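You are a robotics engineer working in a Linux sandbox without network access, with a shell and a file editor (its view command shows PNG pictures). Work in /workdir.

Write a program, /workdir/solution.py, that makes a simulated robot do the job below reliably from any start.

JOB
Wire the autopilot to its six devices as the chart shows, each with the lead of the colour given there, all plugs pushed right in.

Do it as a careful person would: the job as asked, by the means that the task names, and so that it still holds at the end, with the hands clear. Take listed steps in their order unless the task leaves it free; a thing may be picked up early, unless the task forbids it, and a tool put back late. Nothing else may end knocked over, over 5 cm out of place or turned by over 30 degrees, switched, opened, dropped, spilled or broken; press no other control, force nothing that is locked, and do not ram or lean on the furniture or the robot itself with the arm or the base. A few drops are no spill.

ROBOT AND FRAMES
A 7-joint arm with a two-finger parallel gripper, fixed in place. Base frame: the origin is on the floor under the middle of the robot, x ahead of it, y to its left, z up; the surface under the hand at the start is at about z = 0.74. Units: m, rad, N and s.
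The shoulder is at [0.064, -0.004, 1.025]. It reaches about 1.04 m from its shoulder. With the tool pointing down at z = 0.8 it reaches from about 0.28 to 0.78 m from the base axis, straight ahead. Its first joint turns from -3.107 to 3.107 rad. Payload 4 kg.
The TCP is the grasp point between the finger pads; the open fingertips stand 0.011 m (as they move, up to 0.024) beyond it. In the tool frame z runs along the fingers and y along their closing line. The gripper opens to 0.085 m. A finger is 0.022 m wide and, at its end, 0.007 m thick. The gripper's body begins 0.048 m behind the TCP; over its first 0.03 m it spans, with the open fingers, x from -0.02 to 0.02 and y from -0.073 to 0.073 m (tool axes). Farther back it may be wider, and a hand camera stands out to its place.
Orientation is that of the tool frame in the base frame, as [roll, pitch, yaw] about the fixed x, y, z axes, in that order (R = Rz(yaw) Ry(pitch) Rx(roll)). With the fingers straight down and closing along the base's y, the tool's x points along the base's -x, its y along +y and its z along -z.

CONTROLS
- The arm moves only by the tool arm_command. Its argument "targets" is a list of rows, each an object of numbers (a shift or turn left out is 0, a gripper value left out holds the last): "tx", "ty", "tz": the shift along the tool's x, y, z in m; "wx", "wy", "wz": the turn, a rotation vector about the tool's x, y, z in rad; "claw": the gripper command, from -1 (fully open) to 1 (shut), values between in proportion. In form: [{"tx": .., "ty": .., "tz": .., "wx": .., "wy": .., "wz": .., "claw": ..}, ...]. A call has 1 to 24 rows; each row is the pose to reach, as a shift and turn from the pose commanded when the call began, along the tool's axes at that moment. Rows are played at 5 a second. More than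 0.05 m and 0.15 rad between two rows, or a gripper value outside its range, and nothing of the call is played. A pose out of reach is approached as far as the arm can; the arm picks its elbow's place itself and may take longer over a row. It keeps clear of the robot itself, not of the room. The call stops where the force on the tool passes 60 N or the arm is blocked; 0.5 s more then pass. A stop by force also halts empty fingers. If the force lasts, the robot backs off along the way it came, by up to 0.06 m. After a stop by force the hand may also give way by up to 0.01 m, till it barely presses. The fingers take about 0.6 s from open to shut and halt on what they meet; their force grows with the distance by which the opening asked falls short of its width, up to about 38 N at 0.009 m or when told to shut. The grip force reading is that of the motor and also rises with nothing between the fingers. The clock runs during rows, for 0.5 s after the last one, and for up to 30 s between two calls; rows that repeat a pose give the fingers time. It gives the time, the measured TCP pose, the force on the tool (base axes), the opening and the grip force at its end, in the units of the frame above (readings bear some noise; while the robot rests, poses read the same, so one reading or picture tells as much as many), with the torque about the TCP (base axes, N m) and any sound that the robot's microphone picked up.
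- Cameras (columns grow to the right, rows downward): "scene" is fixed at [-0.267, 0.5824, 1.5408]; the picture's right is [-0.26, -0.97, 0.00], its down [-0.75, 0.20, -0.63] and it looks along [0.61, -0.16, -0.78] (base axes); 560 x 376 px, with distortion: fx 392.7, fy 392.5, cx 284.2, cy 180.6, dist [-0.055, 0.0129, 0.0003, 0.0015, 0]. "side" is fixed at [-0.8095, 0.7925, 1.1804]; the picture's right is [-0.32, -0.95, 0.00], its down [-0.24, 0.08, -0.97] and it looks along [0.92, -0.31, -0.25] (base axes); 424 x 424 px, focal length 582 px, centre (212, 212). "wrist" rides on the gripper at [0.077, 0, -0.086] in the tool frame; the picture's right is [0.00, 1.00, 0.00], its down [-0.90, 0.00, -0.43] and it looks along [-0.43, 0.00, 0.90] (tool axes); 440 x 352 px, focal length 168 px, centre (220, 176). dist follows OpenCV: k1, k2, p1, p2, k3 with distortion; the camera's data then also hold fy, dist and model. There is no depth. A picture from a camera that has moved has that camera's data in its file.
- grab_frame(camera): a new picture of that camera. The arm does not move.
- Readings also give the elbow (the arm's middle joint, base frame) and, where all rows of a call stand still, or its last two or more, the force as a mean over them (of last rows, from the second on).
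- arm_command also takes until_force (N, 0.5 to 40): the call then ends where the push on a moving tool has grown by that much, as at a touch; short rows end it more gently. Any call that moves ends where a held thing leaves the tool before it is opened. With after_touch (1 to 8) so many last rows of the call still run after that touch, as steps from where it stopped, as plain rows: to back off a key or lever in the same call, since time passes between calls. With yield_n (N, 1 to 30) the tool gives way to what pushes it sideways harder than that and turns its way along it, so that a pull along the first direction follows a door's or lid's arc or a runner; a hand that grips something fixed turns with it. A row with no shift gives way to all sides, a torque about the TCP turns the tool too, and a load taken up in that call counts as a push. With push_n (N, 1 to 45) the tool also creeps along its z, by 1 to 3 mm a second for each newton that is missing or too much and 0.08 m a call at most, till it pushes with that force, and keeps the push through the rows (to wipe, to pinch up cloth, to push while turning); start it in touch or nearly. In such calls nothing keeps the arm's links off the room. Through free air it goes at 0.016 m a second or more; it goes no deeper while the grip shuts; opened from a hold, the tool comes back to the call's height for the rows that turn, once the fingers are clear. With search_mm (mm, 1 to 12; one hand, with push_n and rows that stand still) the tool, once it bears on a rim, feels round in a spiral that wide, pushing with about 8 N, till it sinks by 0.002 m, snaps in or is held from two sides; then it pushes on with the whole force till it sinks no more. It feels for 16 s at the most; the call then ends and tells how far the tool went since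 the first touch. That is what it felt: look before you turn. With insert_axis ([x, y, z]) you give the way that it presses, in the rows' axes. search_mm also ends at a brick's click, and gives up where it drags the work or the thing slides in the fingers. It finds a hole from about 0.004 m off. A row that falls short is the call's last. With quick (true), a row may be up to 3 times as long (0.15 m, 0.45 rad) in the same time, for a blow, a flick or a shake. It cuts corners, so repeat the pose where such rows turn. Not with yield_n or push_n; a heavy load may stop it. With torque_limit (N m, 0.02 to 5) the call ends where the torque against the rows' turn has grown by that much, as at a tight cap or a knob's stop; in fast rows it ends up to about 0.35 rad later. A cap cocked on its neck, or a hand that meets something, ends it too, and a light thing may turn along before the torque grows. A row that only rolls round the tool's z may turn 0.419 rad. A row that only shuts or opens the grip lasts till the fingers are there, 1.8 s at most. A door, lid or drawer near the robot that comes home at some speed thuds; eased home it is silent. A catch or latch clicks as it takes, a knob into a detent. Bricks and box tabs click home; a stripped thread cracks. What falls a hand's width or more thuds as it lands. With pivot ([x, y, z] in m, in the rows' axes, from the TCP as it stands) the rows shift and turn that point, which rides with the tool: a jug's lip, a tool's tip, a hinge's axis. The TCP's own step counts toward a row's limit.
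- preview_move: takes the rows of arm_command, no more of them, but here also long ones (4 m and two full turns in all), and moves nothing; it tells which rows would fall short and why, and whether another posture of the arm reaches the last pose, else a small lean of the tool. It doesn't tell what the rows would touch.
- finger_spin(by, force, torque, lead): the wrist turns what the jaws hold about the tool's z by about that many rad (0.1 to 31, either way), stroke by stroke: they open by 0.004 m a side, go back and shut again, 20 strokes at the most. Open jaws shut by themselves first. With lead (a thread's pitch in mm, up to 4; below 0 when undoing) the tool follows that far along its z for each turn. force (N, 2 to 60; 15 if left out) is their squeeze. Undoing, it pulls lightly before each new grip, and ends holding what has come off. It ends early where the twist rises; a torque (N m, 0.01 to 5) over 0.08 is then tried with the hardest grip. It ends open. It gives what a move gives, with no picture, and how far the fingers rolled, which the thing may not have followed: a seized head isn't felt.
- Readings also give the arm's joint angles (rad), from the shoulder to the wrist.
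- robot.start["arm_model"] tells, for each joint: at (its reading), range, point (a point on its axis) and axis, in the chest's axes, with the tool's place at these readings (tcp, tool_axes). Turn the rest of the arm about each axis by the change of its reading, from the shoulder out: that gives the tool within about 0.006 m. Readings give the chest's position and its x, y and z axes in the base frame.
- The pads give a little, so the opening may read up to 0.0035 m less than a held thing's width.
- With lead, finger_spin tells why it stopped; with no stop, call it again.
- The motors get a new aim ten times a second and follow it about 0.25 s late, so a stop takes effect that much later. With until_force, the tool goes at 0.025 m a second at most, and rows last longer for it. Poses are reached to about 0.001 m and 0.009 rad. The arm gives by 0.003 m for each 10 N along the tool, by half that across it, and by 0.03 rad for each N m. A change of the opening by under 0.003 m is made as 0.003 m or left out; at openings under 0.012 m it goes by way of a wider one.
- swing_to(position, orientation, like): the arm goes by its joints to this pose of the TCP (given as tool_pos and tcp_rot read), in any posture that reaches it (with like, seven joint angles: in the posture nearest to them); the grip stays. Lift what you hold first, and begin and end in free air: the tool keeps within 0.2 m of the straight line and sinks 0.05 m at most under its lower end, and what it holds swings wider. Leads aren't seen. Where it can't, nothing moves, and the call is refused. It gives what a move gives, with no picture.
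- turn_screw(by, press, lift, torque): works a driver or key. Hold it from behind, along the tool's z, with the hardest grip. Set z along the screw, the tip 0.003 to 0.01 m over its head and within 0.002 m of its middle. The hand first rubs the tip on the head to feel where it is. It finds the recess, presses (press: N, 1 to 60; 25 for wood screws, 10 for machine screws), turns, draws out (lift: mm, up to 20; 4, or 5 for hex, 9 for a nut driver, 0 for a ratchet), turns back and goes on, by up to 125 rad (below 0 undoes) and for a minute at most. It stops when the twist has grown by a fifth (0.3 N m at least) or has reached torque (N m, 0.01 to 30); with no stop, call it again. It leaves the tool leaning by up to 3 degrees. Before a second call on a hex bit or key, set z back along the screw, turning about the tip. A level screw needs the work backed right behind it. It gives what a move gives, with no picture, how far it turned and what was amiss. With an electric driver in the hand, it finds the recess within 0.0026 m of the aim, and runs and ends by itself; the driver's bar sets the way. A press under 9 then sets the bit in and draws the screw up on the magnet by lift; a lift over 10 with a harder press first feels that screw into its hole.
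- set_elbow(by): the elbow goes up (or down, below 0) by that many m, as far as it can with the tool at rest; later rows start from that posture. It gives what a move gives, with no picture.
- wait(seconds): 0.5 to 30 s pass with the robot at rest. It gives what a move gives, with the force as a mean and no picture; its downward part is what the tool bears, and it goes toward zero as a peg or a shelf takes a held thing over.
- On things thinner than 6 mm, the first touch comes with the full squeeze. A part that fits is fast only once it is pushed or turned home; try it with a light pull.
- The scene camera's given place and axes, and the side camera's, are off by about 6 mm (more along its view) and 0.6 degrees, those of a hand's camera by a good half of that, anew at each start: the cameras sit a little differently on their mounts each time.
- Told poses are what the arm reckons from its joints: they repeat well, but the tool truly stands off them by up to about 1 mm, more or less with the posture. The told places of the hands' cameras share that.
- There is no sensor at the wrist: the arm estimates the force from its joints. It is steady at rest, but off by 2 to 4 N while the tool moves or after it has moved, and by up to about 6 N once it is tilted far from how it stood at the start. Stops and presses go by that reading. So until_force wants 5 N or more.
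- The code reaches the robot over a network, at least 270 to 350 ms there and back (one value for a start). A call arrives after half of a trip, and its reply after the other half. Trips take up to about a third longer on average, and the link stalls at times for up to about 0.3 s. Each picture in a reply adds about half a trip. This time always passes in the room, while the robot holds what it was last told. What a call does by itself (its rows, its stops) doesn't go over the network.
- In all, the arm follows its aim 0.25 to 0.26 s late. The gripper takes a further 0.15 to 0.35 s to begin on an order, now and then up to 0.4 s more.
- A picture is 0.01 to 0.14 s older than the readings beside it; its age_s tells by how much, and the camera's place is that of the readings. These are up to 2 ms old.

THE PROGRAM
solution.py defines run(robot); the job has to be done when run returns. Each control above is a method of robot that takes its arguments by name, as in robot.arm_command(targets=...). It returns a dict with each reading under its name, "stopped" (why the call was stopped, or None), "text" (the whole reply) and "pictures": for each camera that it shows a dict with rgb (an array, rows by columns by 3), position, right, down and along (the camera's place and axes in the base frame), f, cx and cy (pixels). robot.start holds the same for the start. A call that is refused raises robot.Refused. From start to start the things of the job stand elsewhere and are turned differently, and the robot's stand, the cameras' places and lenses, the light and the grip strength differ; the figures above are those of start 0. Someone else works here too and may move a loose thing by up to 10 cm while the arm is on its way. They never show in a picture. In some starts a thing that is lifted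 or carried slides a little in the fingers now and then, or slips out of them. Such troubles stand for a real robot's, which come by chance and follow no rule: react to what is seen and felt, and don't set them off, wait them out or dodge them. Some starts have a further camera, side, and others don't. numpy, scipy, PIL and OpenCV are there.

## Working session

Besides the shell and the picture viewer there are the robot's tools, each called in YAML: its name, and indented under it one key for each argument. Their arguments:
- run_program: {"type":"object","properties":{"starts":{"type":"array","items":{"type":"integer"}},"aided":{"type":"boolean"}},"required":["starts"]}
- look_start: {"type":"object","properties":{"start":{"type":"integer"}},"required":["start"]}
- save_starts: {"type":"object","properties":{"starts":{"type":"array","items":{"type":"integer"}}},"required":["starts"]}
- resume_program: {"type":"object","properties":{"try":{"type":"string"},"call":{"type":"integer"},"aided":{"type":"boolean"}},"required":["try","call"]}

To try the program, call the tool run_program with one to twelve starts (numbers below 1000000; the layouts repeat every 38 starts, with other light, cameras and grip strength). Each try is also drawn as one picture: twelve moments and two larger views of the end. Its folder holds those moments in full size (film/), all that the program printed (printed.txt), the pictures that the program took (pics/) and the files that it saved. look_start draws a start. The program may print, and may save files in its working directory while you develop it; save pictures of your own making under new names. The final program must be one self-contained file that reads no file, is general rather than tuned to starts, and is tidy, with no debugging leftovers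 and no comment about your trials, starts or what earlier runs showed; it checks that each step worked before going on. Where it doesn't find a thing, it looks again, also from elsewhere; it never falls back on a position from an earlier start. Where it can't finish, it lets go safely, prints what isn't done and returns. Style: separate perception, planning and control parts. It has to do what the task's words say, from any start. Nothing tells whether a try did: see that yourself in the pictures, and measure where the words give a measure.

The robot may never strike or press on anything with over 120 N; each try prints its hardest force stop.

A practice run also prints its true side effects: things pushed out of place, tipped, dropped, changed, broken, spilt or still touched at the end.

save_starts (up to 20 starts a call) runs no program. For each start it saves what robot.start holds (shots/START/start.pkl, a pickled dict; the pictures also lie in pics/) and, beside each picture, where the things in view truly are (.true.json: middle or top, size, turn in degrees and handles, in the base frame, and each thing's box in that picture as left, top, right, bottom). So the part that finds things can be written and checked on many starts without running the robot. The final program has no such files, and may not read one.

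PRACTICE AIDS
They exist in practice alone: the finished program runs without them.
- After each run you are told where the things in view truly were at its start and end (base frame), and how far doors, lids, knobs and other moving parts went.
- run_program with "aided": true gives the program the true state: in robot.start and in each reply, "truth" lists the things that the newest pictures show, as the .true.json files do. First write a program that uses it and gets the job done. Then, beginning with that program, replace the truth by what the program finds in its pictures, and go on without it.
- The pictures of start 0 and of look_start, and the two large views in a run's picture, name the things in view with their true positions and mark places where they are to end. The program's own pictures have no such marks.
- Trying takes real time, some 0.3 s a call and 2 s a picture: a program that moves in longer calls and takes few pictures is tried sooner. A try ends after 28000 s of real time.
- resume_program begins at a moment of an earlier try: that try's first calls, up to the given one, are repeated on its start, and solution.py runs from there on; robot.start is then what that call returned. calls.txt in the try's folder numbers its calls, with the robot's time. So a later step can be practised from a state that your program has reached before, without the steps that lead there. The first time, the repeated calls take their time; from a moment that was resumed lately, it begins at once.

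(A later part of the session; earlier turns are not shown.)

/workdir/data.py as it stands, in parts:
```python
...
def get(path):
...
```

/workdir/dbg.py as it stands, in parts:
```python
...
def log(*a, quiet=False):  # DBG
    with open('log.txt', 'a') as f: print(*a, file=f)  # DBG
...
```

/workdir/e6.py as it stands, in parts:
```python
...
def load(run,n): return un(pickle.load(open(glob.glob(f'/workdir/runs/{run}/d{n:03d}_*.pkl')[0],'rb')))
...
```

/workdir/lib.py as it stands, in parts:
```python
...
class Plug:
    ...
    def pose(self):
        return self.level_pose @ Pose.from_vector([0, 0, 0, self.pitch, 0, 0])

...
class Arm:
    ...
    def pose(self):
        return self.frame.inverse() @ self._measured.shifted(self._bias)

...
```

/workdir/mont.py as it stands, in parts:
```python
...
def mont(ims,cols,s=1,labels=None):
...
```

```bash
cd /workdir; cat ld.py lg.py t26.py t27.py t28.py data.py; ls runs/015_start9 | head -80; python3 lg.py 015_start9 | head -120
```

```text
import lib, pickle, glob, sys
from lib import *
from mont import mont
np.set_printoptions(precision=2,suppress=True,linewidth=190,legacy='1.25')
def un(x):
    if isinstance(x,tuple) and x and x[0]=='View':
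        v=View.__new__(View); v.rgb=x[1].astype(np.float32)/255; v.pose=Pose(x[2],x[3]); v.focal=x[4]; v.centre=x[5]; v.dist=np.zeros(5)
        v.hidden=np.unpackbits(x[6])[:x[1].shape[0]*x[1].shape[1]].reshape(x[1].shape[:2]).astype(bool); return v
    if isinstance(x,tuple) and len(x)==2 and isinstance(x[0],str) and isinstance(x[1],dict):
        return getattr(lib,x[0])(**x[1])
    if isinstance(x,(list,tuple)): return [un(y) for y in x]
    return x
def load(run,n):
    f=glob.glob(f'runs/{run}/d{n:03d}_*.pkl')[0] if isinstance(n,int) else n
    return un(pickle.load(open(f,'rb')))
def bgr(v): return np.ascontiguousarray(np.uint8(v.rgb[...,::-1]*255+.5))
BGR=dict(red=(0,0,255),orange=(0,140,255),yellow=(0,230,230),green=(0,170,0),blue=(255,60,0),white=(255,255,255))
def topview(points,colours,mid,reach=0.085,S=2800,plug=None,extra=None):
    n=int(2*reach*S); im=np.full((n,n,3),70,np.uint8)
    px=lambda p:(int((p[0]-mid[0]+reach)*S),int((mid[1]+reach-p[1])*S))
    for p,c in sorted(zip(points,colours),key=lambda t:t[0][2]):
        cv2.circle(im,px(p),2,BGR[c],-1)
        if p[2]>0.012: cv2.circle(im,px(p),1,(255,0,255),-1)
    if plug is not None:
        cs=plug.pose@np.array([[a*plug.width/2,b*PLUG_LENGTH/2,0] for a,b in((1,1),(1,-1),(-1,-1),(-1,1))])
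        cv2.polylines(im,[np.int32([px(c) for c in cs])],True,(0,0,0),1)
    if extra is not None:
        for p in extra: cv2.circle(im,px(p),1,(0,0,0),-1)
    return im
import sys,re
t=open(f'runs/{sys.argv[1]}/log.txt').read()
allb=len(sys.argv)>2 and sys.argv[2]=='all'
lo=float(sys.argv[3]) if len(sys.argv)>3 else 0
hi=float(sys.argv[4]) if len(sys.argv)>4 else 1e9
for b in t.split('== ')[1:]:
    L=b.splitlines(); ok='relaxed' in b
    if not lo<=float(L[0].split('s')[0])<=hi: continue
    d=re.search(r'd(\d+)_inspect',b)
    f=lambda s:re.sub(r'(\d\.\d\d)\d+',r'\1',re.sub(r' +',' ',s.replace('array(','').replace('[ ','['))) if not s.startswith(('grasp','draw','  gap')) else re.sub(r' +',' ',s)
    out=[f(L[0])+(f' #{int(d.group(1))}' if d else '')+(' OK' if ok else '')]
    for l in L[1:]:
        if l.startswith('      [d') or re.match(r'   [a-z]+ \[\(',l) or re.match(r'   [a-z]+ \[\]',l) or l=='seated {}': continue
        if ok and not allb and not l.startswith(('seated','posture','!')): continue
        if l.startswith('inspect'):
            m=re.search(r'score=([\d.]+)',l); out.append('sc'+m.group(1)[:4]); continue
        l=re.sub(r' q \[.*','',l); l=re.sub(r'stopped in row.*got','FORCE',l); l=re.sub(r' at \[.*','',l); l=re.sub(r"rot \[.*?\] ",'',l); l=re.sub(r' F \[ *\S+ +(\S+) .*?\]',r' F\1',l); l=re.sub(r"\('true', (.*)\), (\d+).*",r'T\2',l)
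        if l.startswith('  stop'): l=re.sub(r'\[[^\[]*\]$','',l) if 'FORCE' not in l else 'FORCE'
        if l.startswith('  carried'): l=l[:15]
        if l.startswith('   push') and out[-1].startswith('push') and out[-2].startswith('push'): out.pop()
        out.append(f(l.strip()) if not l.startswith('  gap') else l.strip())
    print(' | '.join(out))
from ld import *
for run in sys.argv[1:]:
    rail,off=load(run,1); out=[]
    for f in sorted(glob.glob(f'runs/{run}/d*_gripped.pkl')):
        n=int(f.split('/d')[-1][:3]); row=[]
        for g in (f,f.replace(f'{n:03d}_gripped',f'{n+1:03d}_before')):
            try: view,held,pose,x,truth=load(run,g)
            except FileNotFoundError: continue
            P=pose@held; best=None
            for t in truth or []:
                if 'plug' in t['name']:
                    d=P.inverse()@(rail.inverse()@np.array(t['centre']))-[0,.0045,0]
                    if best is None or np.linalg.norm(d)<np.linalg.norm(best[0]): best=(d,t)
            if best and np.linalg.norm(best[0])<.012: row.append(f"{best[1]['name'][:3]} {best[0][1]*1e3:.1f} {best[0][2]*1e3:.1f} T{best[1]['tilt']}")
        if row: out.append(f'#{n} '+' > '.join(row))
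    print(run,' | '.join(out))
from ld import *
ims=[];lab=[]
for a in sys.argv[1:]:
    run,n=a.split(':'); views,plug=load(run,int(n))
    u,v,_=plug.p-0.015*ahead(plug.heading)
    pts,col=lead_points(views,[u,v],0.085,COLOURS[:5])
    x,y=np.int32(views[1].project(plug.p)); x=np.clip(x,113,327); y=np.clip(y,150,200)
    ims+= [cv2.resize(bgr(views[1])[y-150:y+76,x-113:x+113][::-1,::-1],(340,340),interpolation=cv2.INTER_CUBIC), topview(pts,col,[u,v],plug=plug,S=2000)]; lab+=[a,'']
cv2.imwrite('v/a.png',mont(ims,4,1,lab))
from ld import *
import os
def cases(runs):
    out=[]
    for run in runs:
        rail,off=load(run,1)
        for f in sorted(glob.glob(f'runs/{run}/d*_gripped.pkl')):
            n=int(f.split('/d')[-1][:3]); view,held,pose,plug,truth=load(run,f)
            P=plug.level_pose; best=None
            for t in truth or []:
                if 'plug' in t['name']:
                    p=rail.inverse()@np.array(t['centre']); d=np.linalg.norm(p-plug.p)
                    if best is None or d<best[0]: best=(d,p,t)
            if best and best[0]<.012:
                k=max(int(g.split('/d')[-1][:3]) for g in glob.glob(f'runs/{run}/d*_inspect.pkl') if int(g.split('/d')[-1][:3])<n)
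                out.append((run,k,load(run,k)[0],plug,best[1],best[2]['tilt']))
    return out
if __name__=='__main__':
    C=cases(sys.argv[1:]); E=[]
    for run,k,views,plug,p,T in C:
        sp=plug.spot.copy(); sp[3]=.0065; sp[4]=0
        q=max((fit_plug(views,plug.colour,plug.width,sp+[0,0,0,abs(a)*.0125,a],5) for a in (0,-0.2)),key=lambda q:q.score)
        d=q.level_pose.inverse()@p-q.level_pose.inverse()@(q.pose@[0,.0045,0])
        if T<89: print(run[4:],k,plug.colour,'T',T-90,'pitch',round(np.degrees(q.pitch),1),'z',round(q.p[2]*1e3,1),'err',d*1e3,round(q.score,2))
        else: E.append([*d*1e3,np.degrees(q.pitch),q.p[2]*1e3])
    E=np.array(E); print(len(E),E.mean(0),E.std(0),np.abs(E[:,3]).max())
from lib import *
import pickle
np.set_printoptions(precision=2,suppress=True,linewidth=170)
CAL=pickle.load(open('cal.pkl','rb'))
def get(path):
    D=pickle.load(open(path+'/log.pkl','rb')); a,b,c,d=CAL[path]; rail,off=Pose(a,b),Pose(c,d); V=[]
    for L in D['log']:
        v=View(L['pictures']['wrist']); V.append(v.moved_to(rail.inverse()@v.pose@off))
    s=int(path.split('start')[1]); T={}
    import json,glob
    for f in glob.glob(f'shots/{s}/pics/*.true.json'):
        J=json.load(open(f)); J=J if isinstance(J,list) else J.get('things',J)
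        for t in J:
            if 'plug' in t['name']:
                p=rail.inverse()@np.array(t['centre']); T[tuple(t['centre'])]=(t['name'].split()[0],p,wrapped(np.radians(t['yaw'])-rail.vector()[5]))
    return V,list(T.values())
calls.txt
d001_cal.pkl
d002_survey.pkl
d003_inspect.pkl
d004_again.pkl
d005_gripped.pkl
d006_before.pkl
d007_survey.pkl
d008_inspect.pkl
d009_again.pkl
d010_gripped.pkl
d011_before.pkl
d012_survey.pkl
d013_inspect.pkl
d014_again.pkl
d015_gripped.pkl
d016_before.pkl
d017_survey.pkl
d018_inspect.pkl
d019_again.pkl
d020_survey.pkl
d021_inspect.pkl
d022_again.pkl
d023_survey.pkl
d024_inspect.pkl
d025_again.pkl
d026_gripped.pkl
d027_before.pkl
d028_survey.pkl
d029_inspect.pkl
d030_again.pkl
d031_gripped.pkl
d032_before.pkl
d033_survey.pkl
d034_inspect.pkl
d035_again.pkl
d036_gripped.pkl
d037_before.pkl
d038_survey.pkl
d039_inspect.pkl
d040_again.pkl
d041_survey.pkl
d042_inspect.pkl
d043_again.pkl
d044_survey.pkl
d045_inspect.pkl
d046_again.pkl
d047_survey.pkl
d048_inspect.pkl
d049_again.pkl
d050_survey.pkl
d051_inspect.pkl
d052_again.pkl
d053_survey.pkl
d054_inspect.pkl
d055_again.pkl
d056_survey.pkl
d057_inspect.pkl
d058_again.pkl
d059_gripped.pkl
d060_before.pkl
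d061_survey.pkl
d062_inspect.pkl
d063_again.pkl
d064_gripped.pkl
d065_before.pkl
d066_survey.pkl
d067_inspect.pkl
d068_again.pkl
d069_gripped.pkl
d070_before.pkl
d071_survey.pkl
d072_inspect.pkl
d073_again.pkl
d074_survey.pkl
d075_inspect.pkl
d076_again.pkl
d077_survey.pkl
d078_inspect.pkl
d079_again.pkl
44s yellow RECEIVER [29.63 -71.28] 0.23 #3 | sc0.85 | grasp [ 0. -4.5 -3.9] 0.1 0.028 0.0 | again [0.02 0.58 0. ] -0.03 0.76 | gap 0.0173 | carried True | before [0.46 -7.21 0.07] F0. T90 | in [-0.27 4.08 -0.16] F-5.87 T90 | push [0.12 4.48 -0.5 ] F-10.12 T90 | push [-0.43 10.61 -1.36] F-30.54 T87 | FORCE
119s green port B [281.58 -55.44] 0.0 #8 OK
182s green RADIO [228.09 -105.2 ] -1.08 #13 OK
232s red port E [138.06 -132.07] -0.01 #18 | sc0.73 | grasp [ 1.2 -4.5 -3.9] 0.1 0.019 16.5 | draw aside [ 0. -42.5 -5.67] 0.018 0.004 1.7 to [ 0. -25. 0.] 0.17 | again [0. 0. 0.] 0.0 0.0 | gap 0.0029
266s red port E [137.85 -131.63] -0.02 #21 | sc0.84 | grasp [ 0. -4.5 -3.9] 0.1 0.018 13.2 | draw aside [ 0. 8. -1.17] 0.024 0.013 1.1 to [-15. -25. 0.] 0.03 | again [-0.05 0.14 0. ] -0.01 0.81 | gap 0.0132
302s red port E [124.6 -159.51] 0.05 #24 OK
350s red POWER [166.34 -121.45] -0.9 #29 OK
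402s orange AIRSPEED [-71.24 -45.71] -0.42 #34 OK
459s orange port F [-99.22 -34.7 ] 0.91 #39 | sc0.80 | grasp [ 0. -9.5 -1.75] 0.3 0.018 115.5 | draw aside [ -0. -22.5 -3.28] 0.011 0.004 19.1 to [-30. -55. 0.] 0.87 | again [0. 0. 0.] 0.0 0.0 | gap 0.0029 | posture [1.16 0.58 0.14 1.92 2.68 -0.49 1. ] | refused [1.83 0.51 1.4 1.34 2.55 -1.51 0.5 ] it found no way there; nothing moved | swung [1.65 0.43 1.05 1.36 2.66 -1.44 0.56] [1.63 0.42 1.02 1.36 2.68 -1.43 0.55]
501s orange port F [-75.55 -92.73] 0.99 #42 | sc0.77 | grasp [ 0. -4.5 -0.4] 0.1 0.024 14.4 | draw aside [ 0. -8. 1.22] 0.049 0.013 4.5 to [30. 25. 0.] 0.0 | again [0.24 2.5 0. ] 0.08 0.74 | gap 0.0137
536s orange port F [-79.38 -48.91] 0.71 #45 | sc0.75 | grasp [-1.2 -4.5 -1.75] 0.3 0.019 17.7 | draw aside [ 0. -14. 1.22] 0.024 0.013 15.0 to [-30. -40. 0.] 0.63 | again [0.27 1.08 0. ] 0.05 0.73 | gap 0.0127
572s orange port F [-78.05 -96.31] 0.86 #48 | sc0.69 | grasp [ 0. -4.5 -0.4] 0.1 0.024 12.8 | draw aside [ 0. -8. -1.17] 0.049 0.013 11.2 to [ 0. -25. 0.] 0.0 | again [0.55 0.68 0. ] 0.0 0.75 | gap 0.0132 | FORCE
613s blue port A [-82.29 -99.15] 0.87 #51 | sc0.83 | grasp [ 0. -4.5 -3.9] 0.1 0.028 11.4 | draw aside [ 0. 8. -1.17] 0.028 0.017 1.1 to [-30. -25. 0.] 0.93 | again [0.44 0.82 0. ] -0.08 0.8 | gap 0.0173
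649s blue port A [-80.59 -135.63] 1.19 #54 | sc0.85 | grasp [ 0. -4.5 -0.4] 0.1 0.028 9.7 | draw aside [ 0. 0. -1.17] 0.028 0.017 0.7 to [-30. -25. 0.] 1.21 | again [0.65 1.58 0. ] -0.0 0.8 | gap 0.0173
686s blue GPS [-115.71 -187.95] 1.22 #57 OK
746s blue port A [-110.26 -82.98] 1.08 #62 | sc0.81 | grasp [ 0. -4.5 -3.9] 0.1 0.028 0.1 | again [0.55 -0.43 0. ] -0.08 0.8 | gap 0.0173 | carried True | before [-0.41 -7.97 0.2 ] F0. T80 | in [-0.89 -0.67 -1.49] F-12.09 T79 | push [-0.98 -0.6 -1.49] F-19.17 T78 | push [-1.33 -0.34 -1.75] F-28.07 T74 | stop stopped in row 2: the arm was blocked; the commanded pose is now the measured one [35.93 2.35 1.86 -1.53 110. 1.39] | push [-1.5 -0.12 -2.05] F-0.78 T73 | push [-2.52 -0.11 -4.18] F-15.21 T72
815s blue port A [-113.24 -76.13] 0.96 #67 | sc0.80 | grasp [ 0. -4.5 -3.9] 0.1 0.028 0.0 | again [0.66 -0.73 0. ] -0.06 0.79 | gap 0.0173 | carried True | before [-0.38 -8.03 0.03] F0. T79 | in [-0.39 0.32 -0.56] F-10.61 T79 | push [-0.77 0.24 -0.89] F-17.61 T78 | push [-0.7 0.78 -1.25] F-27.09 T74 | stop stopped in row 2: the arm was blocked; the commanded pose is now the measured one [35.18 2.98 2.38 0.42 105. 0.28] | push [-0.34 0.88 -1.48] F-0.92 T73 | push [-1.1 0.7 -1.79] F-15.07 T72
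883s yellow RECEIVER [ 45.02 -116.43] -2.92 #72 | sc0.48 | grasp [ 0. -4.5 -0.4] 0.1 0.028 102.2 | draw aside [ 0. 0. -1.17] 0.028 0.017 0.7 to [ 15. -25. 0.] -1.69 | again [0.48 -2.23 0. ] 0.01 0.58 | gap 0.0019
924s yellow RECEIVER [-10.83 -77.18] 0.98 #75 | sc0.82 | grasp [ 1.2 -4.5 -3.9] 0.1 0.023 10.2 | draw aside [ 0. -22.5 -5.67] 0.018 0.004 0.9 to [ 0. -55. 0.] 0.49 | again [0. 0. 0.] 0.0 0.0 | FORCE | touched [1.29 3.45 9.18]
952s orange port F [-83.19 -125.54] 1.34 #78 | sc0.80 | grasp [-1.2 -4.5 -3.9] 0.1 0.019 15.9 | draw aside [ -0. -32.5 -5.67] 0.018 0.004 1.3 to [-30. -40. 0.] 0.69 | again [0.33 -0.21 0. ] 0.03 0.69 | gap 0.0024
988s blue port A [-39.15 -113.09] -0.79 #81 | sc0.74 | grasp [-0. -4.5 -3.9] 0.1 0.028 0.0 | again [-0.19 0.68 0. ] 0.09 0.75 | gap 0.0173 | carried True | before [-0.42 -6.9 0.25] F0. T78 | in [-0.38 3.43 1.75] F-7.99 T79 | push [-0.18 3.47 0.99] F-12.72 T78 | push [-0.3 4.54 0.42] F-30.2 T74 | stop stopped in row 2: the arm was blocked; the commanded pose is now the measured one [35.44 1.79 3.09 -3.43 101.99 3.49] | push [-0.19 4.66 0.32] F-3.53 T74 | push [-0.16 4.72 0.44] F-10.74 T74
```

View /workdir/start0/pics/000_scene.png

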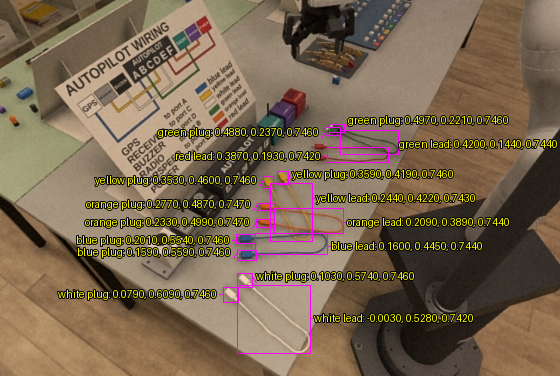

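```bash
cd /workdir; sed -n 1,3p runs/015_start9/calls.txt | cut -c1-300; grep -n "t=10[0-9]\|t=9[0-9]\|10[0-9]\.[0-9] s\| 9[0-9]\.[0-9] s" runs/015_start9/calls.txt | head -30 | cut -c1-200; grep -h -o "heard[^(]*" runs/01*/log.txt | sort | uniq -c; python3 - <<'E'
import pickle
D=pickle.load(open('/workdir/runs/010_start0/log.pkl','rb'))
L=D['log'][1]; print(L.keys()); print(L['text'])
E
```

```text
1 1.3 s arm_command
2 8.0 s swing_to
3 11.4 s swing_to
49:49 90.0 s grab_frame
50:50 91.4 s arm_command
51:51 91.7 s grab_frame
52:52 93.1 s arm_command
53:53 93.5 s grab_frame
54:54 94.9 s arm_command
55:55 95.3 s grab_frame
56:56 96.7 s arm_command
57:57 97.0 s grab_frame
58:58 98.4 s arm_command
59:59 98.8 s grab_frame
60:60 100.2 s arm_command
61:61 100.5 s grab_frame
62:62 102.2 s arm_command
63:63 106.0 s arm_command
64:64 107.7 s arm_command
65:65 109.6 s arm_command
      5 heard: snap
     55 heard: snap 
dict_keys(['stopped', 'text', 't', 'tool_pos', 'tcp_rot', 'wrist_force', 'moment', 'finger_gap', 'grasp_force', 'joint angles', 'elbow', "joints allow a turn about the tool's z of", 'chest position', 'chest axes', 'pictures', 'truth'])
t: 23.6
tool_pos: [0.3213, 0.4398, 0.9498]
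tcp_rot: [3.14, 0.4, -2.351]
wrist_force: [2.8, 1.2, -1.1]
moment: [-0.2, 0.45, 0.14]
finger_gap: 0.0852
grasp_force: 0.0
joint angles: [1.7, 0.419, 0.817, 1.88, 2.735, -0.599, 0.096]
elbow: [0.045, 0.1751, 1.4069]
joints allow a turn about the tool's z of: [0.0, -3.142]
chest position: [0.0, -0.0001, 1.0247]
chest axes: [[1.0, 0.0, 0.0], [0.0, 1.0, 0.0], [0.0, 0.0, 1.0]]
```

```bash
cd /workdir; for s in 0 22 5; do echo == $s; python3 lg.py 015_start$s | cut -c1-420; done
```

```text
== 0
44s red POWER [192.54 -105.24] 0.48 #3 OK
92s red port E [156.44 -121.69] 0.87 #8 OK
141s orange AIRSPEED [-55.73 -85.4 ] 0.38 #13 OK
194s orange port F [-21.14 -137.11] 1.23 #18 OK
245s blue port A [-155.65 -92.02] 0.62 #23 OK
293s blue GPS [-189.75 -115.53] 0.83 #28 | sc0.75 | grasp [-0. -4.5 -3.9] 0.1 0.028 0.0 | again [0.26 -0.26 0. ] 0.02 0.75 | gap 0.0172 | carried True | before [0.24 -8.12 0.13] F0. T90 | in [-0.2 0.72 0.13] F-10.38 T89 | push [-0.4 2. -0.16] F-14.4 T89 | push [0.02 6.27 -0.53] F-32.53 T87 | stop stopped in row 2: the arm was blocked; the commanded pose is now the measured one [37.85 6.49 0.37 8.09 85.96 -9.15] | pus
364s blue GPS [-190.23 -114.9 ] 0.85 #33 | sc0.75 | grasp [ 0. -4.5 -3.9] 0.1 0.028 0.0 | again [0.23 -0.16 0. ] 0.01 0.76 | gap 0.0172 | carried True | before [0.12 -7.36 0.79] F0. T90 | in [0.09 0.25 0.35] F-12.79 T90 | push [0.23 2.1 -0. ] F-15.18 T89 | push [-0.25 6.18 -0.4 ] F-32.61 T86 | stop stopped in row 2: the arm was blocked; the commanded pose is now the measured one [37.92 4.05 2.25 13.09 87.94 -9.38] | 
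434s blue GPS [-191.45 -113.92] 0.87 #38 | sc0.76 | grasp [-0. -4.5 -3.9] 0.1 0.028 0.0 | again [0.09 0.32 0. ] 0.0 0.78 | gap 0.0172 | carried True | before [0.33 -7.35 -0.15] F0. T90 | in [0.04 0.37 0.47] F-12.23 T89 | push [0.36 2.3 0. ] F-16.04 T89 | push [-0.05 6.79 -0.84] F-34.23 T87 | stop stopped in row 2: the arm was blocked; the commanded pose is now the measured one [37.44 3.2 0.76 15.21 89.94 -7.48] | pus
504s blue GPS [-192.22 -113.33] 0.9 #43 OK
555s yellow RECEIVER [21.36 -26.22] 0.99 #48 | sc0.80 | grasp [-0. -4.5 -0.4] 0.1 0.022 130.0 | draw aside [ -8.02 -91.52 -5.67] 0.025 0.004 19.8 to [-45. -25. 0.] 0.45 | again [0. 0. 0.] 0.0 0.0 | gap 0.0024 | FORCE
589s yellow RECEIVER [23.41 -23.84] 0.85 #51 | sc0.82 | grasp [-1.2 -4.5 -1.75] 0.3 0.023 129.8 | draw aside [ 1.2 -67.41 -5.67] 0.014 0.004 17.8 to [-45. -55. 0.] 0.76 | again [0. 0. 0.] 0.0 0.0 | gap 0.0024 | FORCE
624s yellow RECEIVER [22.97 -20.31] 0.64 #54 | sc0.83 | grasp [-1.2 -4.5 -0.4] 0.1 0.023 130.0 | draw aside [ -2.1 -72.42 -5.67] 0.018 0.004 17.5 to [-45. 0. 0.] 0.0 | again [0. 0. 0.] 0.0 0.0 | FORCE | touched [1.07 0.51 6.47]
653s green port B [270.72 -112.88] 0.26 #57 | sc0.69 | grasp [-1.2 -4.5 -3.9] 0.1 0.023 16.3 | draw aside [ -1.2 -42.46 -5.67] 0.014 0.004 2.1 to [ 15. -25. 0.] 0.13 | again [0. 0. 0.] 0.0 0.0 | gap 0.0028
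689s green port B [291.58 -132.26] 0.13 #60 | sc0.64 | grasp [-0. -4.5 -0.4] 0.1 0.022 15.7 | draw aside [ 0. 8. -1.17] 0.053 0.017 3.6 to [ 0. -25. 0.] 2.07 | again [-0.2 -1.3 0. ] -0.0 0.51 | gap 0.0172 | posture [0.58 0.68 0.25 1.63 2.91 -0.87 2.61] | refused [1.83 0.51 1.4 1.34 2.55 -1.51 0.5 ] it found no way there; nothing moved | swung [1.46 0.49 1.07 1.27 2.68 -1.54 1.1 ] [1.44 0.48 1.01 1.27 2.71 -1.53 1.08]
736s green port B [307.64 -109.44] -0.87 #63 | sc0.72 | grasp [-1.2 -9.5 -3.9] 0.1 0.023 4.2 | again [-0.94 -1.41 0. ] 0.0 0.75 | FORCE | touched [-1.24 -0.12 8.77]
764s yellow RECEIVER [23.24 -20.35] 0.89 #66 | sc0.80 | grasp [-1.2 -4.5 -0.4] 0.1 0.023 129.9 | draw aside [ 0. -72.37 -5.67] 0.011 0.004 18.1 to [-30. -25. 0.] 0.0 | again [0. 0. 0.] 0.0 0.0 | FORCE | touched [0.38 0.87 6.42]
791s yellow RECEIVER [23.36 -20.57] 0.93 #69 | sc0.80 | grasp [-1.2 -4.5 -0.4] 0.1 0.023 121.8 | draw aside [ 1.19 -77.28 -5.67] 0.014 0.004 18.1 to [-30. -55. 0.] 0.37 | again [0. 0. 0.] 0.0 0.0 | FORCE | touched [0.08 0.09 6.11]
818s white port D [-243.76 -147.17] -0.18 #72 OK
872s white BUZZER [-264.92 -136.98] 1.13 #77 OK | seated {'BUZZER': 0.49}
921s yellow RECEIVER [21.29 -18.15] 0.89 #82 | sc0.62 | grasp [-1.2 -9.5 -1.75] 0.3 0.023 133.1 | draw aside [ -2.1 -67.4 -3.28] 0.014 0.004 17.8 to [ 0. -55. 0.] 0.0 | again [0. 0. 0.] 0.0 0.0 | gap 0.002 | FORCE | seated {'BUZZER': 0.69}
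955s green port B [308.29 -111.67] 1.61 #85 | sc0.71 | grasp [-1.2 -9.5 -3.9] 0.1 0.023 4.2 | again [-0.71 -0.89 0. ] 0.01 0.74 | FORCE | touched [-0.53 -0.61 8.56] | seated {'BUZZER': 0.58}
983s green port B [307.97 -112.1 ] 1.63 #88 OK | seated {'BUZZER': 0.8}
1048s green RADIO [258.11 -130.9 ] -1.39 #93 OK | seated {'BUZZER': 0.81}
1101s yellow RECEIVER [21.98 -19.52] 0.87 #98 | sc0.62 | grasp [-1.2 -9.5 -1.75] 0.3 0.023 130.7 | draw aside [ -5.98 -77.05 -5.67] 0.011 0.004 13.5 to [-15. -40. 0.] 0.0 | again [0. 0. 0.] 0.0 0.0 | gap 0.0 | seated {'BUZZER': 0.67}
1138s yellow RECEIVER [39.61 -51.27] -0.05 #101 OK | seated {'BUZZER': 0.69}
1195s yellow port C [113.18 -56.33] -0.86 #106 | sc0.80 | grasp [ 0. -4.5 -0.4] 0.1 0.022 16.5 | draw aside [0. 8. 1.22] 0.023 0.017 13.3 to [ 0. -25. 0.] -0.41 | again [-2. 0.64 0. ] 0.01 0.66 | gap 0.0172
== 22
40s blue port A [-144.26 -105.2 ] -0.01 #3 | sc0.80 | grasp [ 0. -4.5 -3.9] 0.1 0.028 0.0 | again [0.31 0.24 0. ] -0.03 0.76 | gap 0.0171 | carried True | before [-0.42 -7.46 -0.05] F0. T90 | in [-0.25 2.14 0.13] F-8.56 T89 | push [-0.08 3.98 -0.32] F-13.01 T89 | push [-0.33 8.1 -0.51] F-27.86 T85 | stop stopped in row 2: the arm was blocked; the commanded pose is now the measured one [36. 3.73 1.64 -7.7 96.01 -1.81]
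107s blue port A [-145.09 -103.56] 0.07 #8 | sc0.80 | grasp [ 0. -4.5 -3.9] 0.1 0.028 0.0 | again [0.31 0.46 0. ] -0.02 0.75 | gap 0.0168 | carried True | before [-0.18 -7.95 -0.06] F0. T90 | in [-0.19 2.19 -0.11] F-6.79 T89 | push [0.09 4.37 0.21] F-10.53 T89 | push [0.06 8.62 -0.7 ] F-26.87 T85 | stop stopped in row 2: the arm was blocked; the commanded pose is now the measured one [35.96 2.61 3.3 -5.6 100. 0.11] |
173s blue port A [-145.56 -103.36] 0.12 #13 OK
223s blue GPS [-185.63 -103.58] 0.09 #18 OK
272s orange AIRSPEED [27.6 -29.65] 0.11 #23 OK
322s orange port F [-9.2 -33.16] 0.42 #28 OK
369s yellow RECEIVER [28.29 -78.14] 0.01 #33 | sc0.67 | grasp [-1.2 -4.5 -3.63] 0.13 0.023 15.7 | draw aside [ 0.6 -32.48 -5.67] 0.014 0.004 1.8 to [ 0. -25. 0.] -0.02 | again [0. 0. 0.] 0.0 0.0 | gap 0.002
403s white port D [-141.02 -29.74] 0.4 #36 OK
454s white BUZZER [-160. -25.49] 1.67 #41 | sc0.71 | grasp [-1.2 -4.5 -0.4] 0.1 0.019 118.6
473s white BUZZER [-158.09 -25.99] 1.63 #43 | sc0.72 | grasp [-1.2 -4.5 -0.4] 0.1 0.019 119.0
491s white BUZZER [-160.66 -25.44] 1.67 #45 | sc0.70 | grasp [-1.2 -4.5 0.69] 0.2 0.019 122.5
510s white BUZZER [-160.19 -26.3 ] 1.66 #47 | sc0.71 | grasp [ 0. -7. -2.81] 0.2 0.024 122.1
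529s yellow RECEIVER [ 25.18 -100.97] -0.03 #49 OK
583s yellow port C [30.88 -78.5 ] -1.12 #54 OK
631s red port E [139.5 -38.9] -0.41 #59 OK
678s red POWER [180.26 -50.61] -0.35 #64 OK
729s green port B [274.49 -120.46] 0.56 #69 OK
790s green RADIO [239.91 -107.22] -1.23 #74 | sc0.58 | grasp [ 0. -4.5 -3.9] 0.1 0.028 19.8 | draw aside [ 0. 8. -4.67] 0.037 0.017 2.1 to [30. 25. 0.] -1.21 | again [-0.7 0.3 0. ] -0.02 0.43 | gap 0.0168
824s green RADIO [228.59 -126.32] -1.42 #77 | sc0.55 | grasp [ 0. -4.5 -3.9] 0.1 0.028 19.6 | draw aside [ 2.5 -8. -1.17] 0.027 0.017 11.2 to [45. 0. 0.] -0.85 | again [-0.2 -2.12 0. ] 0.02 0.52 | gap 0.0168 | FORCE
861s green RADIO [227.29 -162.04] -1.47 #80 | sc0.76 | grasp [ 0. -4.5 -3.9] 0.1 0.022 18.0 | draw aside [ 2.5 8. -1.17] 0.027 0.017 3.1 to [30. 25. 0.] -1.5 | again [0.26 -0.79 0. ] 0.03 0.76 | gap 0.0171
899s green RADIO [227.8 -183.24] -1.74 #83 OK
951s white BUZZER [-160.73 -25.54] 1.7 #88 | sc0.70 | grasp [-1.2 -4.5 -0.4] 0.1 0.019 118.6
968s white BUZZER [-160.14 -26.09] 1.64 #90 | sc0.70 | grasp [ 0. -9.5 -3.9] 0.1 0.021 122.9
985s white BUZZER [-160.41 -25.69] 1.68 #92 | sc0.70 | grasp [-1.2 -4.5 -0.4] 0.1 0.019 118.7
1002s white BUZZER [-161.77 -26.07] 1.7 #94 | sc0.74 | grasp [-1.2 -4.5 -0.4] 0.1 0.019 119.0
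1019s white BUZZER [-160.16 -25.4 ] 1.62 #96 | sc0.69 | grasp [-1.2 -4.5 -0.4] 0.1 0.019 119.2
== 5
40s orange AIRSPEED [-51.04 -30.36] -0.02 #3 OK
96s orange port F [-50.05 -46.71] 0.96 #8 OK
145s blue port A [-135.94 -107.1 ] -0.42 #13 OK
192s blue GPS [-174.3 -74.59] 0.56 #18 OK
241s yellow RECEIVER [28.03 -84.67] -0.18 #23 OK
295s yellow port C [32.93 -94.71] -1.22 #28 OK
344s white port D [-295.12 -102.41] -0.36 #33 OK
402s white BUZZER [-272.24 -99.64] 1.13 #38 | sc0.66 | grasp [-1.2 -4.5 -3.9] 0.1 0.019 10.2 | draw aside [-2.5 8. -1.17] 0.023 0.013 1.4 to [-30. -25. 0.] 1.2 | again [0.9 -1.64 0. ] -0.1 0.8 | gap 0.0127
437s white BUZZER [-256.36 -141.1 ] 1.32 #41 OK
489s green port B [259.84 -90.05] 0.33 #46 OK | seated {'BUZZER': 0.8}
547s green RADIO [232.33 -101.51] -1.17 #51 | sc0.69 | grasp [ 0. -4.5 -3.9] 0.1 0.028 0.0 | again [-1.73 1.13 0. ] 0.1 0.66 | gap 0.0172 | carried True | before [0.54 -7.71 0.31] F0. T76 | in [-0.03 1.12 -0.96] F-10.01 T75 | push [0.08 0.9 -1.32] F-15.51 T74 | push [0.51 17.11 3.69] F-40.32 T36 | FORCE | seated {'BUZZER': 0.81}
614s green RADIO [221.18 -104.9 ] -1.34 #56 | sc0.67 | grasp [ 1.2 -4.5 -3.9] 0.1 0.023 10.0 | draw aside [ 0. 8. -4.67] 0.028 0.017 0.7 to [30. -0. 0.] -0.77 | again [-0.7 -0.73 0. ] 0.18 0.79 | gap 0.0172
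649s green RADIO [219.38 -134.57] -1.24 #59 | sc0.72 | grasp [ 0. -4.5 -3.9] 0.1 0.028 0.0 | again [-0.97 -0.8 0. ] 0.09 0.78 | gap 0.0168 | carried True | before [-0.28 -7.81 -0.12] F0. T80 | in [-0.25 -0.48 -0.39] F-12.31 T79 | push [-0.08 -0.93 -1.09] F-18.71 T78 | push [0.43 -0.19 -0.54] F-41.13 T76
711s green RADIO [218.17 -134.08] -1.28 #64 | sc0.72 | grasp [ 0. -4.5 -3.9] 0.1 0.028 0.2 | again [-0.7 -1.05 0. ] 0.05 0.78 | gap 0.0172 | carried True | before [-0.4 -7.82 -0.35] F0. T79 | in [-0.18 -0.51 -0.52] F-12.11 T78 | push [0.32 -0.74 -1.22] F-18.12 T78 | push [0.54 -0.32 -1.61] F-40.83 T75 | seated {'BUZZER': 0.86}
772s red port E [137.76 -93.63] -0.4 #69 OK
818s red POWER [181.51 -110.7 ] -0.42 #74 | sc0.46 | grasp [ 0. -4.5 -3.9] 0.1 0.024 19.8 | draw aside [-0. 8. -1.17] 0.024 0.013 12.6 to [-45. 0. 0.] -0.36 | again [1. -0.7 0. ] 0.08 0.49 | gap 0.0132
852s red POWER [150.07 -83.61] -0.27 #77 OK
901s green RADIO [200.25 -160.07] -1.36 #82 | sc0.72 | grasp [ 1.2 -4.5 -3.9] 0.1 0.023 16.8 | draw aside [ -2.39 -67.32 -4.79] 0.014 0.004 4.4 to [30. -0. 0.] -0.18 | again [0. 0. 0.] 0.0 0.0 | gap 0.0024 | FORCE
939s green RADIO [176.89 -184.4 ] -0.69 #85 OK
```

```bash
cd /workdir; awk '/^== 293s/,/^== 364s/' runs/015_start0/log.txt | grep -v "^   [a-z]* \[(" | cut -c1-190 | sed -n 9,24p;  awk '/^== 504s/,/^== 555s/' runs/015_start0/log.txt | grep -v "^   [a-z]* \[(" | cut -c1-190 | sed -n 9,24p
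```

```text
  carried True None [-1.    2.97 -0.9 ] 0.0172 [ 1.74  1.14  0.77  0.94  2.46 -1.19 -0.35]
      [d031_before]
   before [ 0.24 -8.12  0.13] rot [ 0.17  0.09 -0.12] F [0. 0. 0.]  ('true', array([ 0.72, -6.33, -0.46]), 90, -0.7)
   in [-0.2   0.72  0.13] rot [-0.46  0.03 -0.12] F [  4.22 -10.38   2.9 ]  ('true', array([-0.03,  2.86, -0.46]), 89, -0.7)
   push [-0.4   2.   -0.16] rot [-0.74  0.02 -0.07] F [  4.45 -14.4    3.  ]  ('true', array([ 0.67,  3.57, -0.46]), 89, 0.3)
   push [-0.11  4.67 -0.14] rot [-1.03  0.09  0.05] F [  3.32 -15.4    1.2 ]  ('true', array([-0.05,  7.1 , -0.46]), 89, 0.3)
   push [-0.35  7.47  0.08] rot [-1.03  0.02  0.39] F [  4.54 -18.86   1.6 ]  ('true', array([ 0.65,  7.81, -0.46]), 89, 0.3)
   push [-0.04  6.56 -0.01] rot [-1.32  0.03  0.39] F [  5.5  -26.42   3.8 ]  ('true', array([ 0.65,  7.81, -0.46]), 89, 0.3)
   push [ 0.    6.25 -0.17] rot [-1.95 -0.1   0.32] F [  3.11 -29.68   3.1 ]  ('true', array([ 0.65,  7.81, -0.46]), 88, 0.3)
   push [-0.17  6.03 -0.25] rot [-2.52 -0.1   0.5 ] F [  1.56 -31.39   1.  ]  ('true', array([ 0.65,  7.81, -0.46]), 88, 0.3)
   push [-0.32  5.93 -0.5 ] rot [-3.09 -0.22  0.43] F [ -0.34 -32.74   1.5 ]  ('true', array([0.65, 7.81, 0.54]), 87, 0.3)
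   push [-0.2   6.23 -0.47] rot [-3.84 -0.34  0.48] F [ -0.27 -32.81   1.7 ]  ('true', array([0.65, 7.81, 0.54]), 87, 0.3)
   push [ 0.02  6.27 -0.53] rot [-4.3  -0.51  0.53] F [ -1.26 -32.53   2.6 ]  ('true', array([0.65, 7.81, 0.54]), 87, 0.3)
  stop stopped in row 2: the arm was blocked; the commanded pose is now the measured one [37.85  6.49  0.37  8.09 85.96 -9.15] [ 1.63  1.23  0.75  0.67  2.44 -1.4  -0.39]
   push [ 0.09  6.53 -0.61] rot [-4.93 -0.51  0.48] F [ 0.93 -3.04 -0.3 ]  ('true', array([0.65, 7.81, 0.54]), 86, 0.3)
seated {}
  carried True None [-1.85  1.69  0.4 ] 0.0172 [ 1.75  1.15  0.79  0.93  2.44 -1.2  -0.35]
      [d046_before]
   before [ 0.56 -7.2   0.24] rot [ 0.06 -0.09 -0.14] F [0. 0. 0.]  ('true', array([ 0.01, -5.62, -0.46]), 90, 0.3)
   in [0.02 1.08 0.86] rot [-0.52 -0.26 -0.15] F [  3.87 -11.44   2.9 ]  ('true', array([-0.03,  2.86, -0.46]), 90, 0.3)
   push [0.11 3.25 0.1 ] rot [-0.74 -0.32 -0.04] F [  3.87 -10.45   2.1 ]  ('true', array([-0.03,  2.86, -0.46]), 90, 0.3)
   push [0.07 4.61 0.51] rot [-0.97 -0.26  0.08] F [  4.31 -14.26   2.3 ]  ('true', array([-0.05,  5.69, -0.46]), 90, 0.3)
   push [-0.2   9.46  0.04] rot [-0.8  -0.21  0.14] F [  3.4  -16.74   1.3 ] heard: snap ('true', array([-0.06,  8.52, -0.46]), 89, 0.3)
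  relaxed [-1.06 -1.21 -1.  ]
seated {}
      [d047_survey]
== 555s yellow RECEIVER [ 21.36 -26.22] 0.99
```

```bash
cd /workdir; f(){ awk "/^== $2s/,/^== $3s/" runs/015_start$1/log.txt | grep "^   \(in\|push\|before\)" | cut -c1-190 | sed 's/rot \[[^]]*\]//; s/array//; s/  */ /g' | head -$4; echo; }; f 22 40 107 6; f 22 107 173 6;  f 22 173 223 6; f 0 364 434 7; f 0 434 504 7; f 9 44 119 6; grep -h "snap" runs/015*/log.txt | grep true | sed 's/rot \[[^]]*\]//; s/array//; s/  */ /g'
```

```text
 before [-0.42 -7.46 -0.05] F [0. 0. 0.] ('true', ([ 0.36, -8.47, 0.36]), 90, 0.1)
 in [-0.25 2.14 0.13] F [ 0.37 -8.56 1.6 ] ('true', ([1.05, 0.73, 0.36]), 89, 0.1)
 push [-0.08 3.98 -0.32] F [ 0.87 -13.01 3.1 ] ('true', ([1.04, 3.56, 0.36]), 89, 0.1)
 push [-0.01 6.62 -0.06] F [ 1.02 -15.84 1.9 ] ('true', ([0.33, 7.09, 0.36]), 89, 0.1)
 push [-0.17 9.08 -0.05] F [ 0.4 -21.71 3.8 ] ('true', ([1.03, 7.8 , 0.36]), 89, 0.1)
 push [-0.04 8.44 -0.14] F [ 1.12 -29.77 4.4 ] ('true', ([1.03, 7.8 , 0.36]), 88, 0.1)

 before [-0.18 -7.95 -0.06] F [0. 0. 0.] ('true', ([ 1.07, -9.17, 0.36]), 90, 0.1)
 in [-0.19 2.19 -0.11] F [ 1.57 -6.79 5.3 ] ('true', ([0.34, 1.43, 0.36]), 89, 0.1)
 push [0.09 4.37 0.21] F [ 1.51 -10.53 4.6 ] ('true', ([1.04, 3.56, 0.36]), 89, 0.1)
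 push [-0.41 6.67 -0.24] F [ -0.54 -13.58 2.8 ] ('true', ([1.04, 6.39, 0.36]), 89, 0.1)
 push [ 0.13 9.89 -0.1 ] F [ -0.46 -18.88 2.5 ] ('true', ([1.03, 7.8 , 0.36]), 89, 0.1)
 push [-0.14 8.57 -0.23] F [ 0.83 -26.94 4.4 ] ('true', ([1.03, 7.8 , 0.36]), 88, 0.1)

 before [-0.06 -7.81 -0.05] F [0. 0. 0.] ('true', ([ 0.36, -8.47, 0.36]), 90, 0.1)
 in [0.09 2.26 0.6 ] F [ 4.33 -10.81 5.3 ] ('true', ([0.34, 1.43, 0.36]), 89, 0.1)
 push [-0.22 4.28 0.27] F [ 3.07 -15.34 3.2 ] ('true', ([1.04, 3.56, 0.36]), 89, 0.1)
 push [0.08 4.23 0.22] F [ 3.29 -19.09 4.1 ] ('true', ([1.04, 3.56, 0.36]), 89, 0.1)
 push [-0.25 8.33 -0.19] F [ 0.61 -20.79 4.4 ] heard: snap ('true', ([1.03, 7.8 , 0.36]), 89, 0.1)

 before [ 0.12 -7.36 0.79] F [0. 0. 0.] ('true', ([ 0.01, -5.62, 0.54]), 90, 0.3)
 in [0.09 0.25 0.35] F [ 2.39 -12.79 5.6 ] ('true', ([-0.03, 1.45, -0.46]), 90, 0.3)
 push [ 0.23 2.1 -0. ] F [ 4.1 -15.18 4.6 ] ('true', ([ 0.67, 3.57, -0.46]), 89, 0.3)
 push [0.08 4.3 0.04] F [ 1.98 -15.05 2.8 ] ('true', ([-0.05, 7.1 , -0.46]), 89, 0.3)
 push [-0.01 7.56 0.04] F [ 3.48 -19.08 3.8 ] ('true', ([ 0.65, 7.81, -0.46]), 89, 0.3)
 push [-0.04 6.53 -0.21] F [ 4.08 -25.72 3.9 ] ('true', ([ 0.65, 7.81, -0.46]), 89, 0.3)
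 push [ 0.05 6.19 -0.06] F [ 2.18 -28.77 3.3 ] ('true', ([ 0.65, 7.81, -0.46]), 88, 0.3)

 before [ 0.33 -7.35 -0.15] F [0. 0. 0.] ('true', ([ 0.72, -6.33, -0.46]), 90, 0.3)
 in [0.04 0.37 0.47] F [ 1.54 -12.23 3.9 ] ('true', ([-0.03, 1.45, -0.46]), 89, 0.3)
 push [0.36 2.3 0. ] F [ 2.55 -16.04 4.4 ] ('true', ([ 0.67, 3.57, -0.46]), 89, 0.3)
 push [-0.43 5.02 -0.01] F [ 1.21 -16.12 1.8 ] ('true', ([-0.05, 7.1 , -0.46]), 89, 0.3)
 push [ 0.19 8.03 -0.03] F [ 2.29 -21.84 2.8 ] ('true', ([ 0.65, 7.81, -0.46]), 89, 0.3)
 push [ 0.03 6.54 -0.28] F [ 4.51 -28.26 3.9 ] ('true', ([ 0.65, 7.81, -0.46]), 89, 0.3)
 push [ 0.09 6.65 -0.23] F [ 2.97 -29.83 2.9 ] ('true', ([ 0.65, 7.81, -0.46]), 88, 0.3)

 before [ 0.46 -7.21 0.07] F [0. 0. 0.] ('true', ([ 0.52, -6.21, 0.2 ]), 90, -0.2)
 in [-0.27 4.08 -0.16] F [ 1.61 -5.87 1.5 ] ('true', ([-0.15, 4.4 , -0.8 ]), 90, -0.2)
 push [ 0.12 4.48 -0.5 ] F [ 2.44 -10.12 3.1 ] ('true', ([-0.14, 5.82, -0.8 ]), 90, -0.2)
 push [-0.53 5.8 -0.31] F [ 1.93 -13.72 3.2 ] ('true', ([ 0.57, 6.52, -0.8 ]), 89, 0.8)
 push [-0.54 8.73 -0.48] F [ 2.07 -15.99 2.3 ] ('true', ([-0.13, 10.06, -0.8 ]), 89, 0.8)
 push [-0.23 11.28 -0.53] F [ 0.92 -20.37 3.1 ] ('true', ([ 0.58, 10.76, -0.8 ]), 89, -0.2)

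 push [-0.06 7.44 -0.3 ] F [ 1.76 -13. 3. ] heard: snap ('true', ([ 0.1 , 9.42, -0.46]), 89, 0.3)
 push [-0.2 9.46 0.04] F [ 3.4 -16.74 1.3 ] heard: snap ('true', ([-0.06, 8.52, -0.46]), 89, 0.3)
 push [-0.43 7.31 -0.38] F [ -1.08 -25.53 4.4 ] heard: snap ('true', ([ 0.04, 9.57, -0.46]), 89, 0.3)
 push [-0.24 9.15 -0.64] F [ -1.04 -20.65 1.8 ] heard: snap ('true', ([ 0.57, 9.79, -0.46]), 88, 0.3)
 push [-0.21 5.91 -0.08] F [ 1.06 -14.42 3.6 ] heard: snap ('true', ([-0.01, 8.82, -0.46]), 90, 0.3)
 push [-0.25 8.33 -0.19] F [ 0.61 -20.79 4.4 ] heard: snap ('true', ([1.03, 7.8 , 0.36]), 89, 0.1)
 push [-0.31 7.3 0.08] F [ 1.87 -14.56 0.7 ] heard: snap ('true', ([0.87, 7.41, 0.36]), 89, 0.1)
 push [-0.28 7.92 -0.58] F [ 0.94 -12.09 1. ] heard: snap ('true', ([0.92, 7.54, 0.36]), 89, 0.1)
 push [ 0.09 9.6 -0.63] F [ 1.44 -12.16 3.1 ] heard: snap ('true', ([0.91, 7.93, 0.36]), 89, 0.1)
 push [-0.31 8.63 -0.61] F [ 1.09 -16.76 2.3 ] heard: snap ('true', ([0.97, 7.87, 0.36]), 89, 0.1)
 push [0.26 8.45 0.64] F [ 1.43 -9.47 2.4 ] heard: snap ('true', ([1.5 , 7.56, 1.36]), 87, -0.9)
 push [ 0.14 6.99 -0.22] F [ 0.12 -11.7 0.7 ] heard: snap ('true', ([1.15, 8.31, 0.33]), 89, 0.6)
 push [-0.13 6.1 -0.03] F [ 1.33 -13.19 1.4 ] heard: snap ('true', ([1.16, 6.36, 0.33]), 89, 0.6)
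 push [ 0.26 6.32 -0.7 ] F [ 0.75 -14.89 2.7 ] heard: snap ('true', ([1.15, 7.01, 0.33]), 89, 0.6)
 push [ 0.05 9.1 -0.31] F [ 0.88 -17.99 2.7 ] heard: snap ('true', ([1.14, 8.99, 0.33]), 89, -0.4)
 push [0.3 7.12 0.66] F [ 1.65 -14.68 1.9 ] heard: snap ('true', ([1.15, 8.65, 0.33]), 89, -0.4)
 push [ 0.15 8.93 -0.21] F [ -1.15 -14.81 3.2 ] heard: snap ('true', ([ 1.14, 10.66, 1.33]), 87, -0.4)
 push [-0.25 10.61 -0.39] F [ 1.22 -15.7 3.2 ] heard: snap ('true', ([-0.08, 10.9 , -0.8 ]), 89, -0.2)
 push [-0.23 9.55 -0.62] F [ -0.56 -18.88 2.2 ] heard: snap ('true', ([ 0.45, 9.49, -0.8 ]), 89, -0.2)
 push [-0.55 8.72 -0.38] F [ 2.12 -21.57 1.7 ] heard: snap ('true', ([ 0.53, 10.99, -0.8 ]), 89, -0.2)
```

```bash
cd /workdir; cat mont.py; cat > t30.py <<'E'
from data import *
from mont import mont
ims=[]
for s in (0,7,17,31):
    V,T=get(f'runs/010_start{s}'); v=V[0]
    ims.append(np.ascontiguousarray(np.uint8(v.rgb[::-1,::-1,::-1]*255))); print(v.pose.p)
cv2.imwrite('v/a.png',mont(ims,2,1.3,['0','7','17','31']))
E
python3 t30.py
```

```text
import sys,cv2,numpy as np
def mont(ims,cols,s=1,labels=None):
    h=max(i.shape[0] for i in ims); w=max(i.shape[1] for i in ims)
    rows=(len(ims)+cols-1)//cols
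    H,W=int(h*s),int(w*s)
    out=np.zeros((rows*H,cols*W,3),np.uint8)
    for k,i in enumerate(ims):
        if i.ndim==2: i=cv2.cvtColor(i,cv2.COLOR_GRAY2BGR)
        j=cv2.resize(i,(int(i.shape[1]*s),int(i.shape[0]*s)),interpolation=cv2.INTER_CUBIC) if s!=1 else i.copy()
        if labels: cv2.putText(j,str(labels[k]),(4,16),0,0.55,(0,255,255),2)
        out[k//cols*H:k//cols*H+j.shape[0],k%cols*W:k%cols*W+j.shape[1]]=j
    return out
if __name__=='__main__':
    cols=int(sys.argv[1]); s=float(sys.argv[2]); fs=sys.argv[4:]
    cv2.imwrite(sys.argv[3],mont([cv2.imread(f) for f in fs],cols,s,[f.replace('shots/','').replace('pics/','')[-22:] for f in fs]))
[ 0.01 -0.11  0.42]
[-0.   -0.12  0.43]
[ 0.   -0.13  0.42]
[ 0.01 -0.09  0.42]
```

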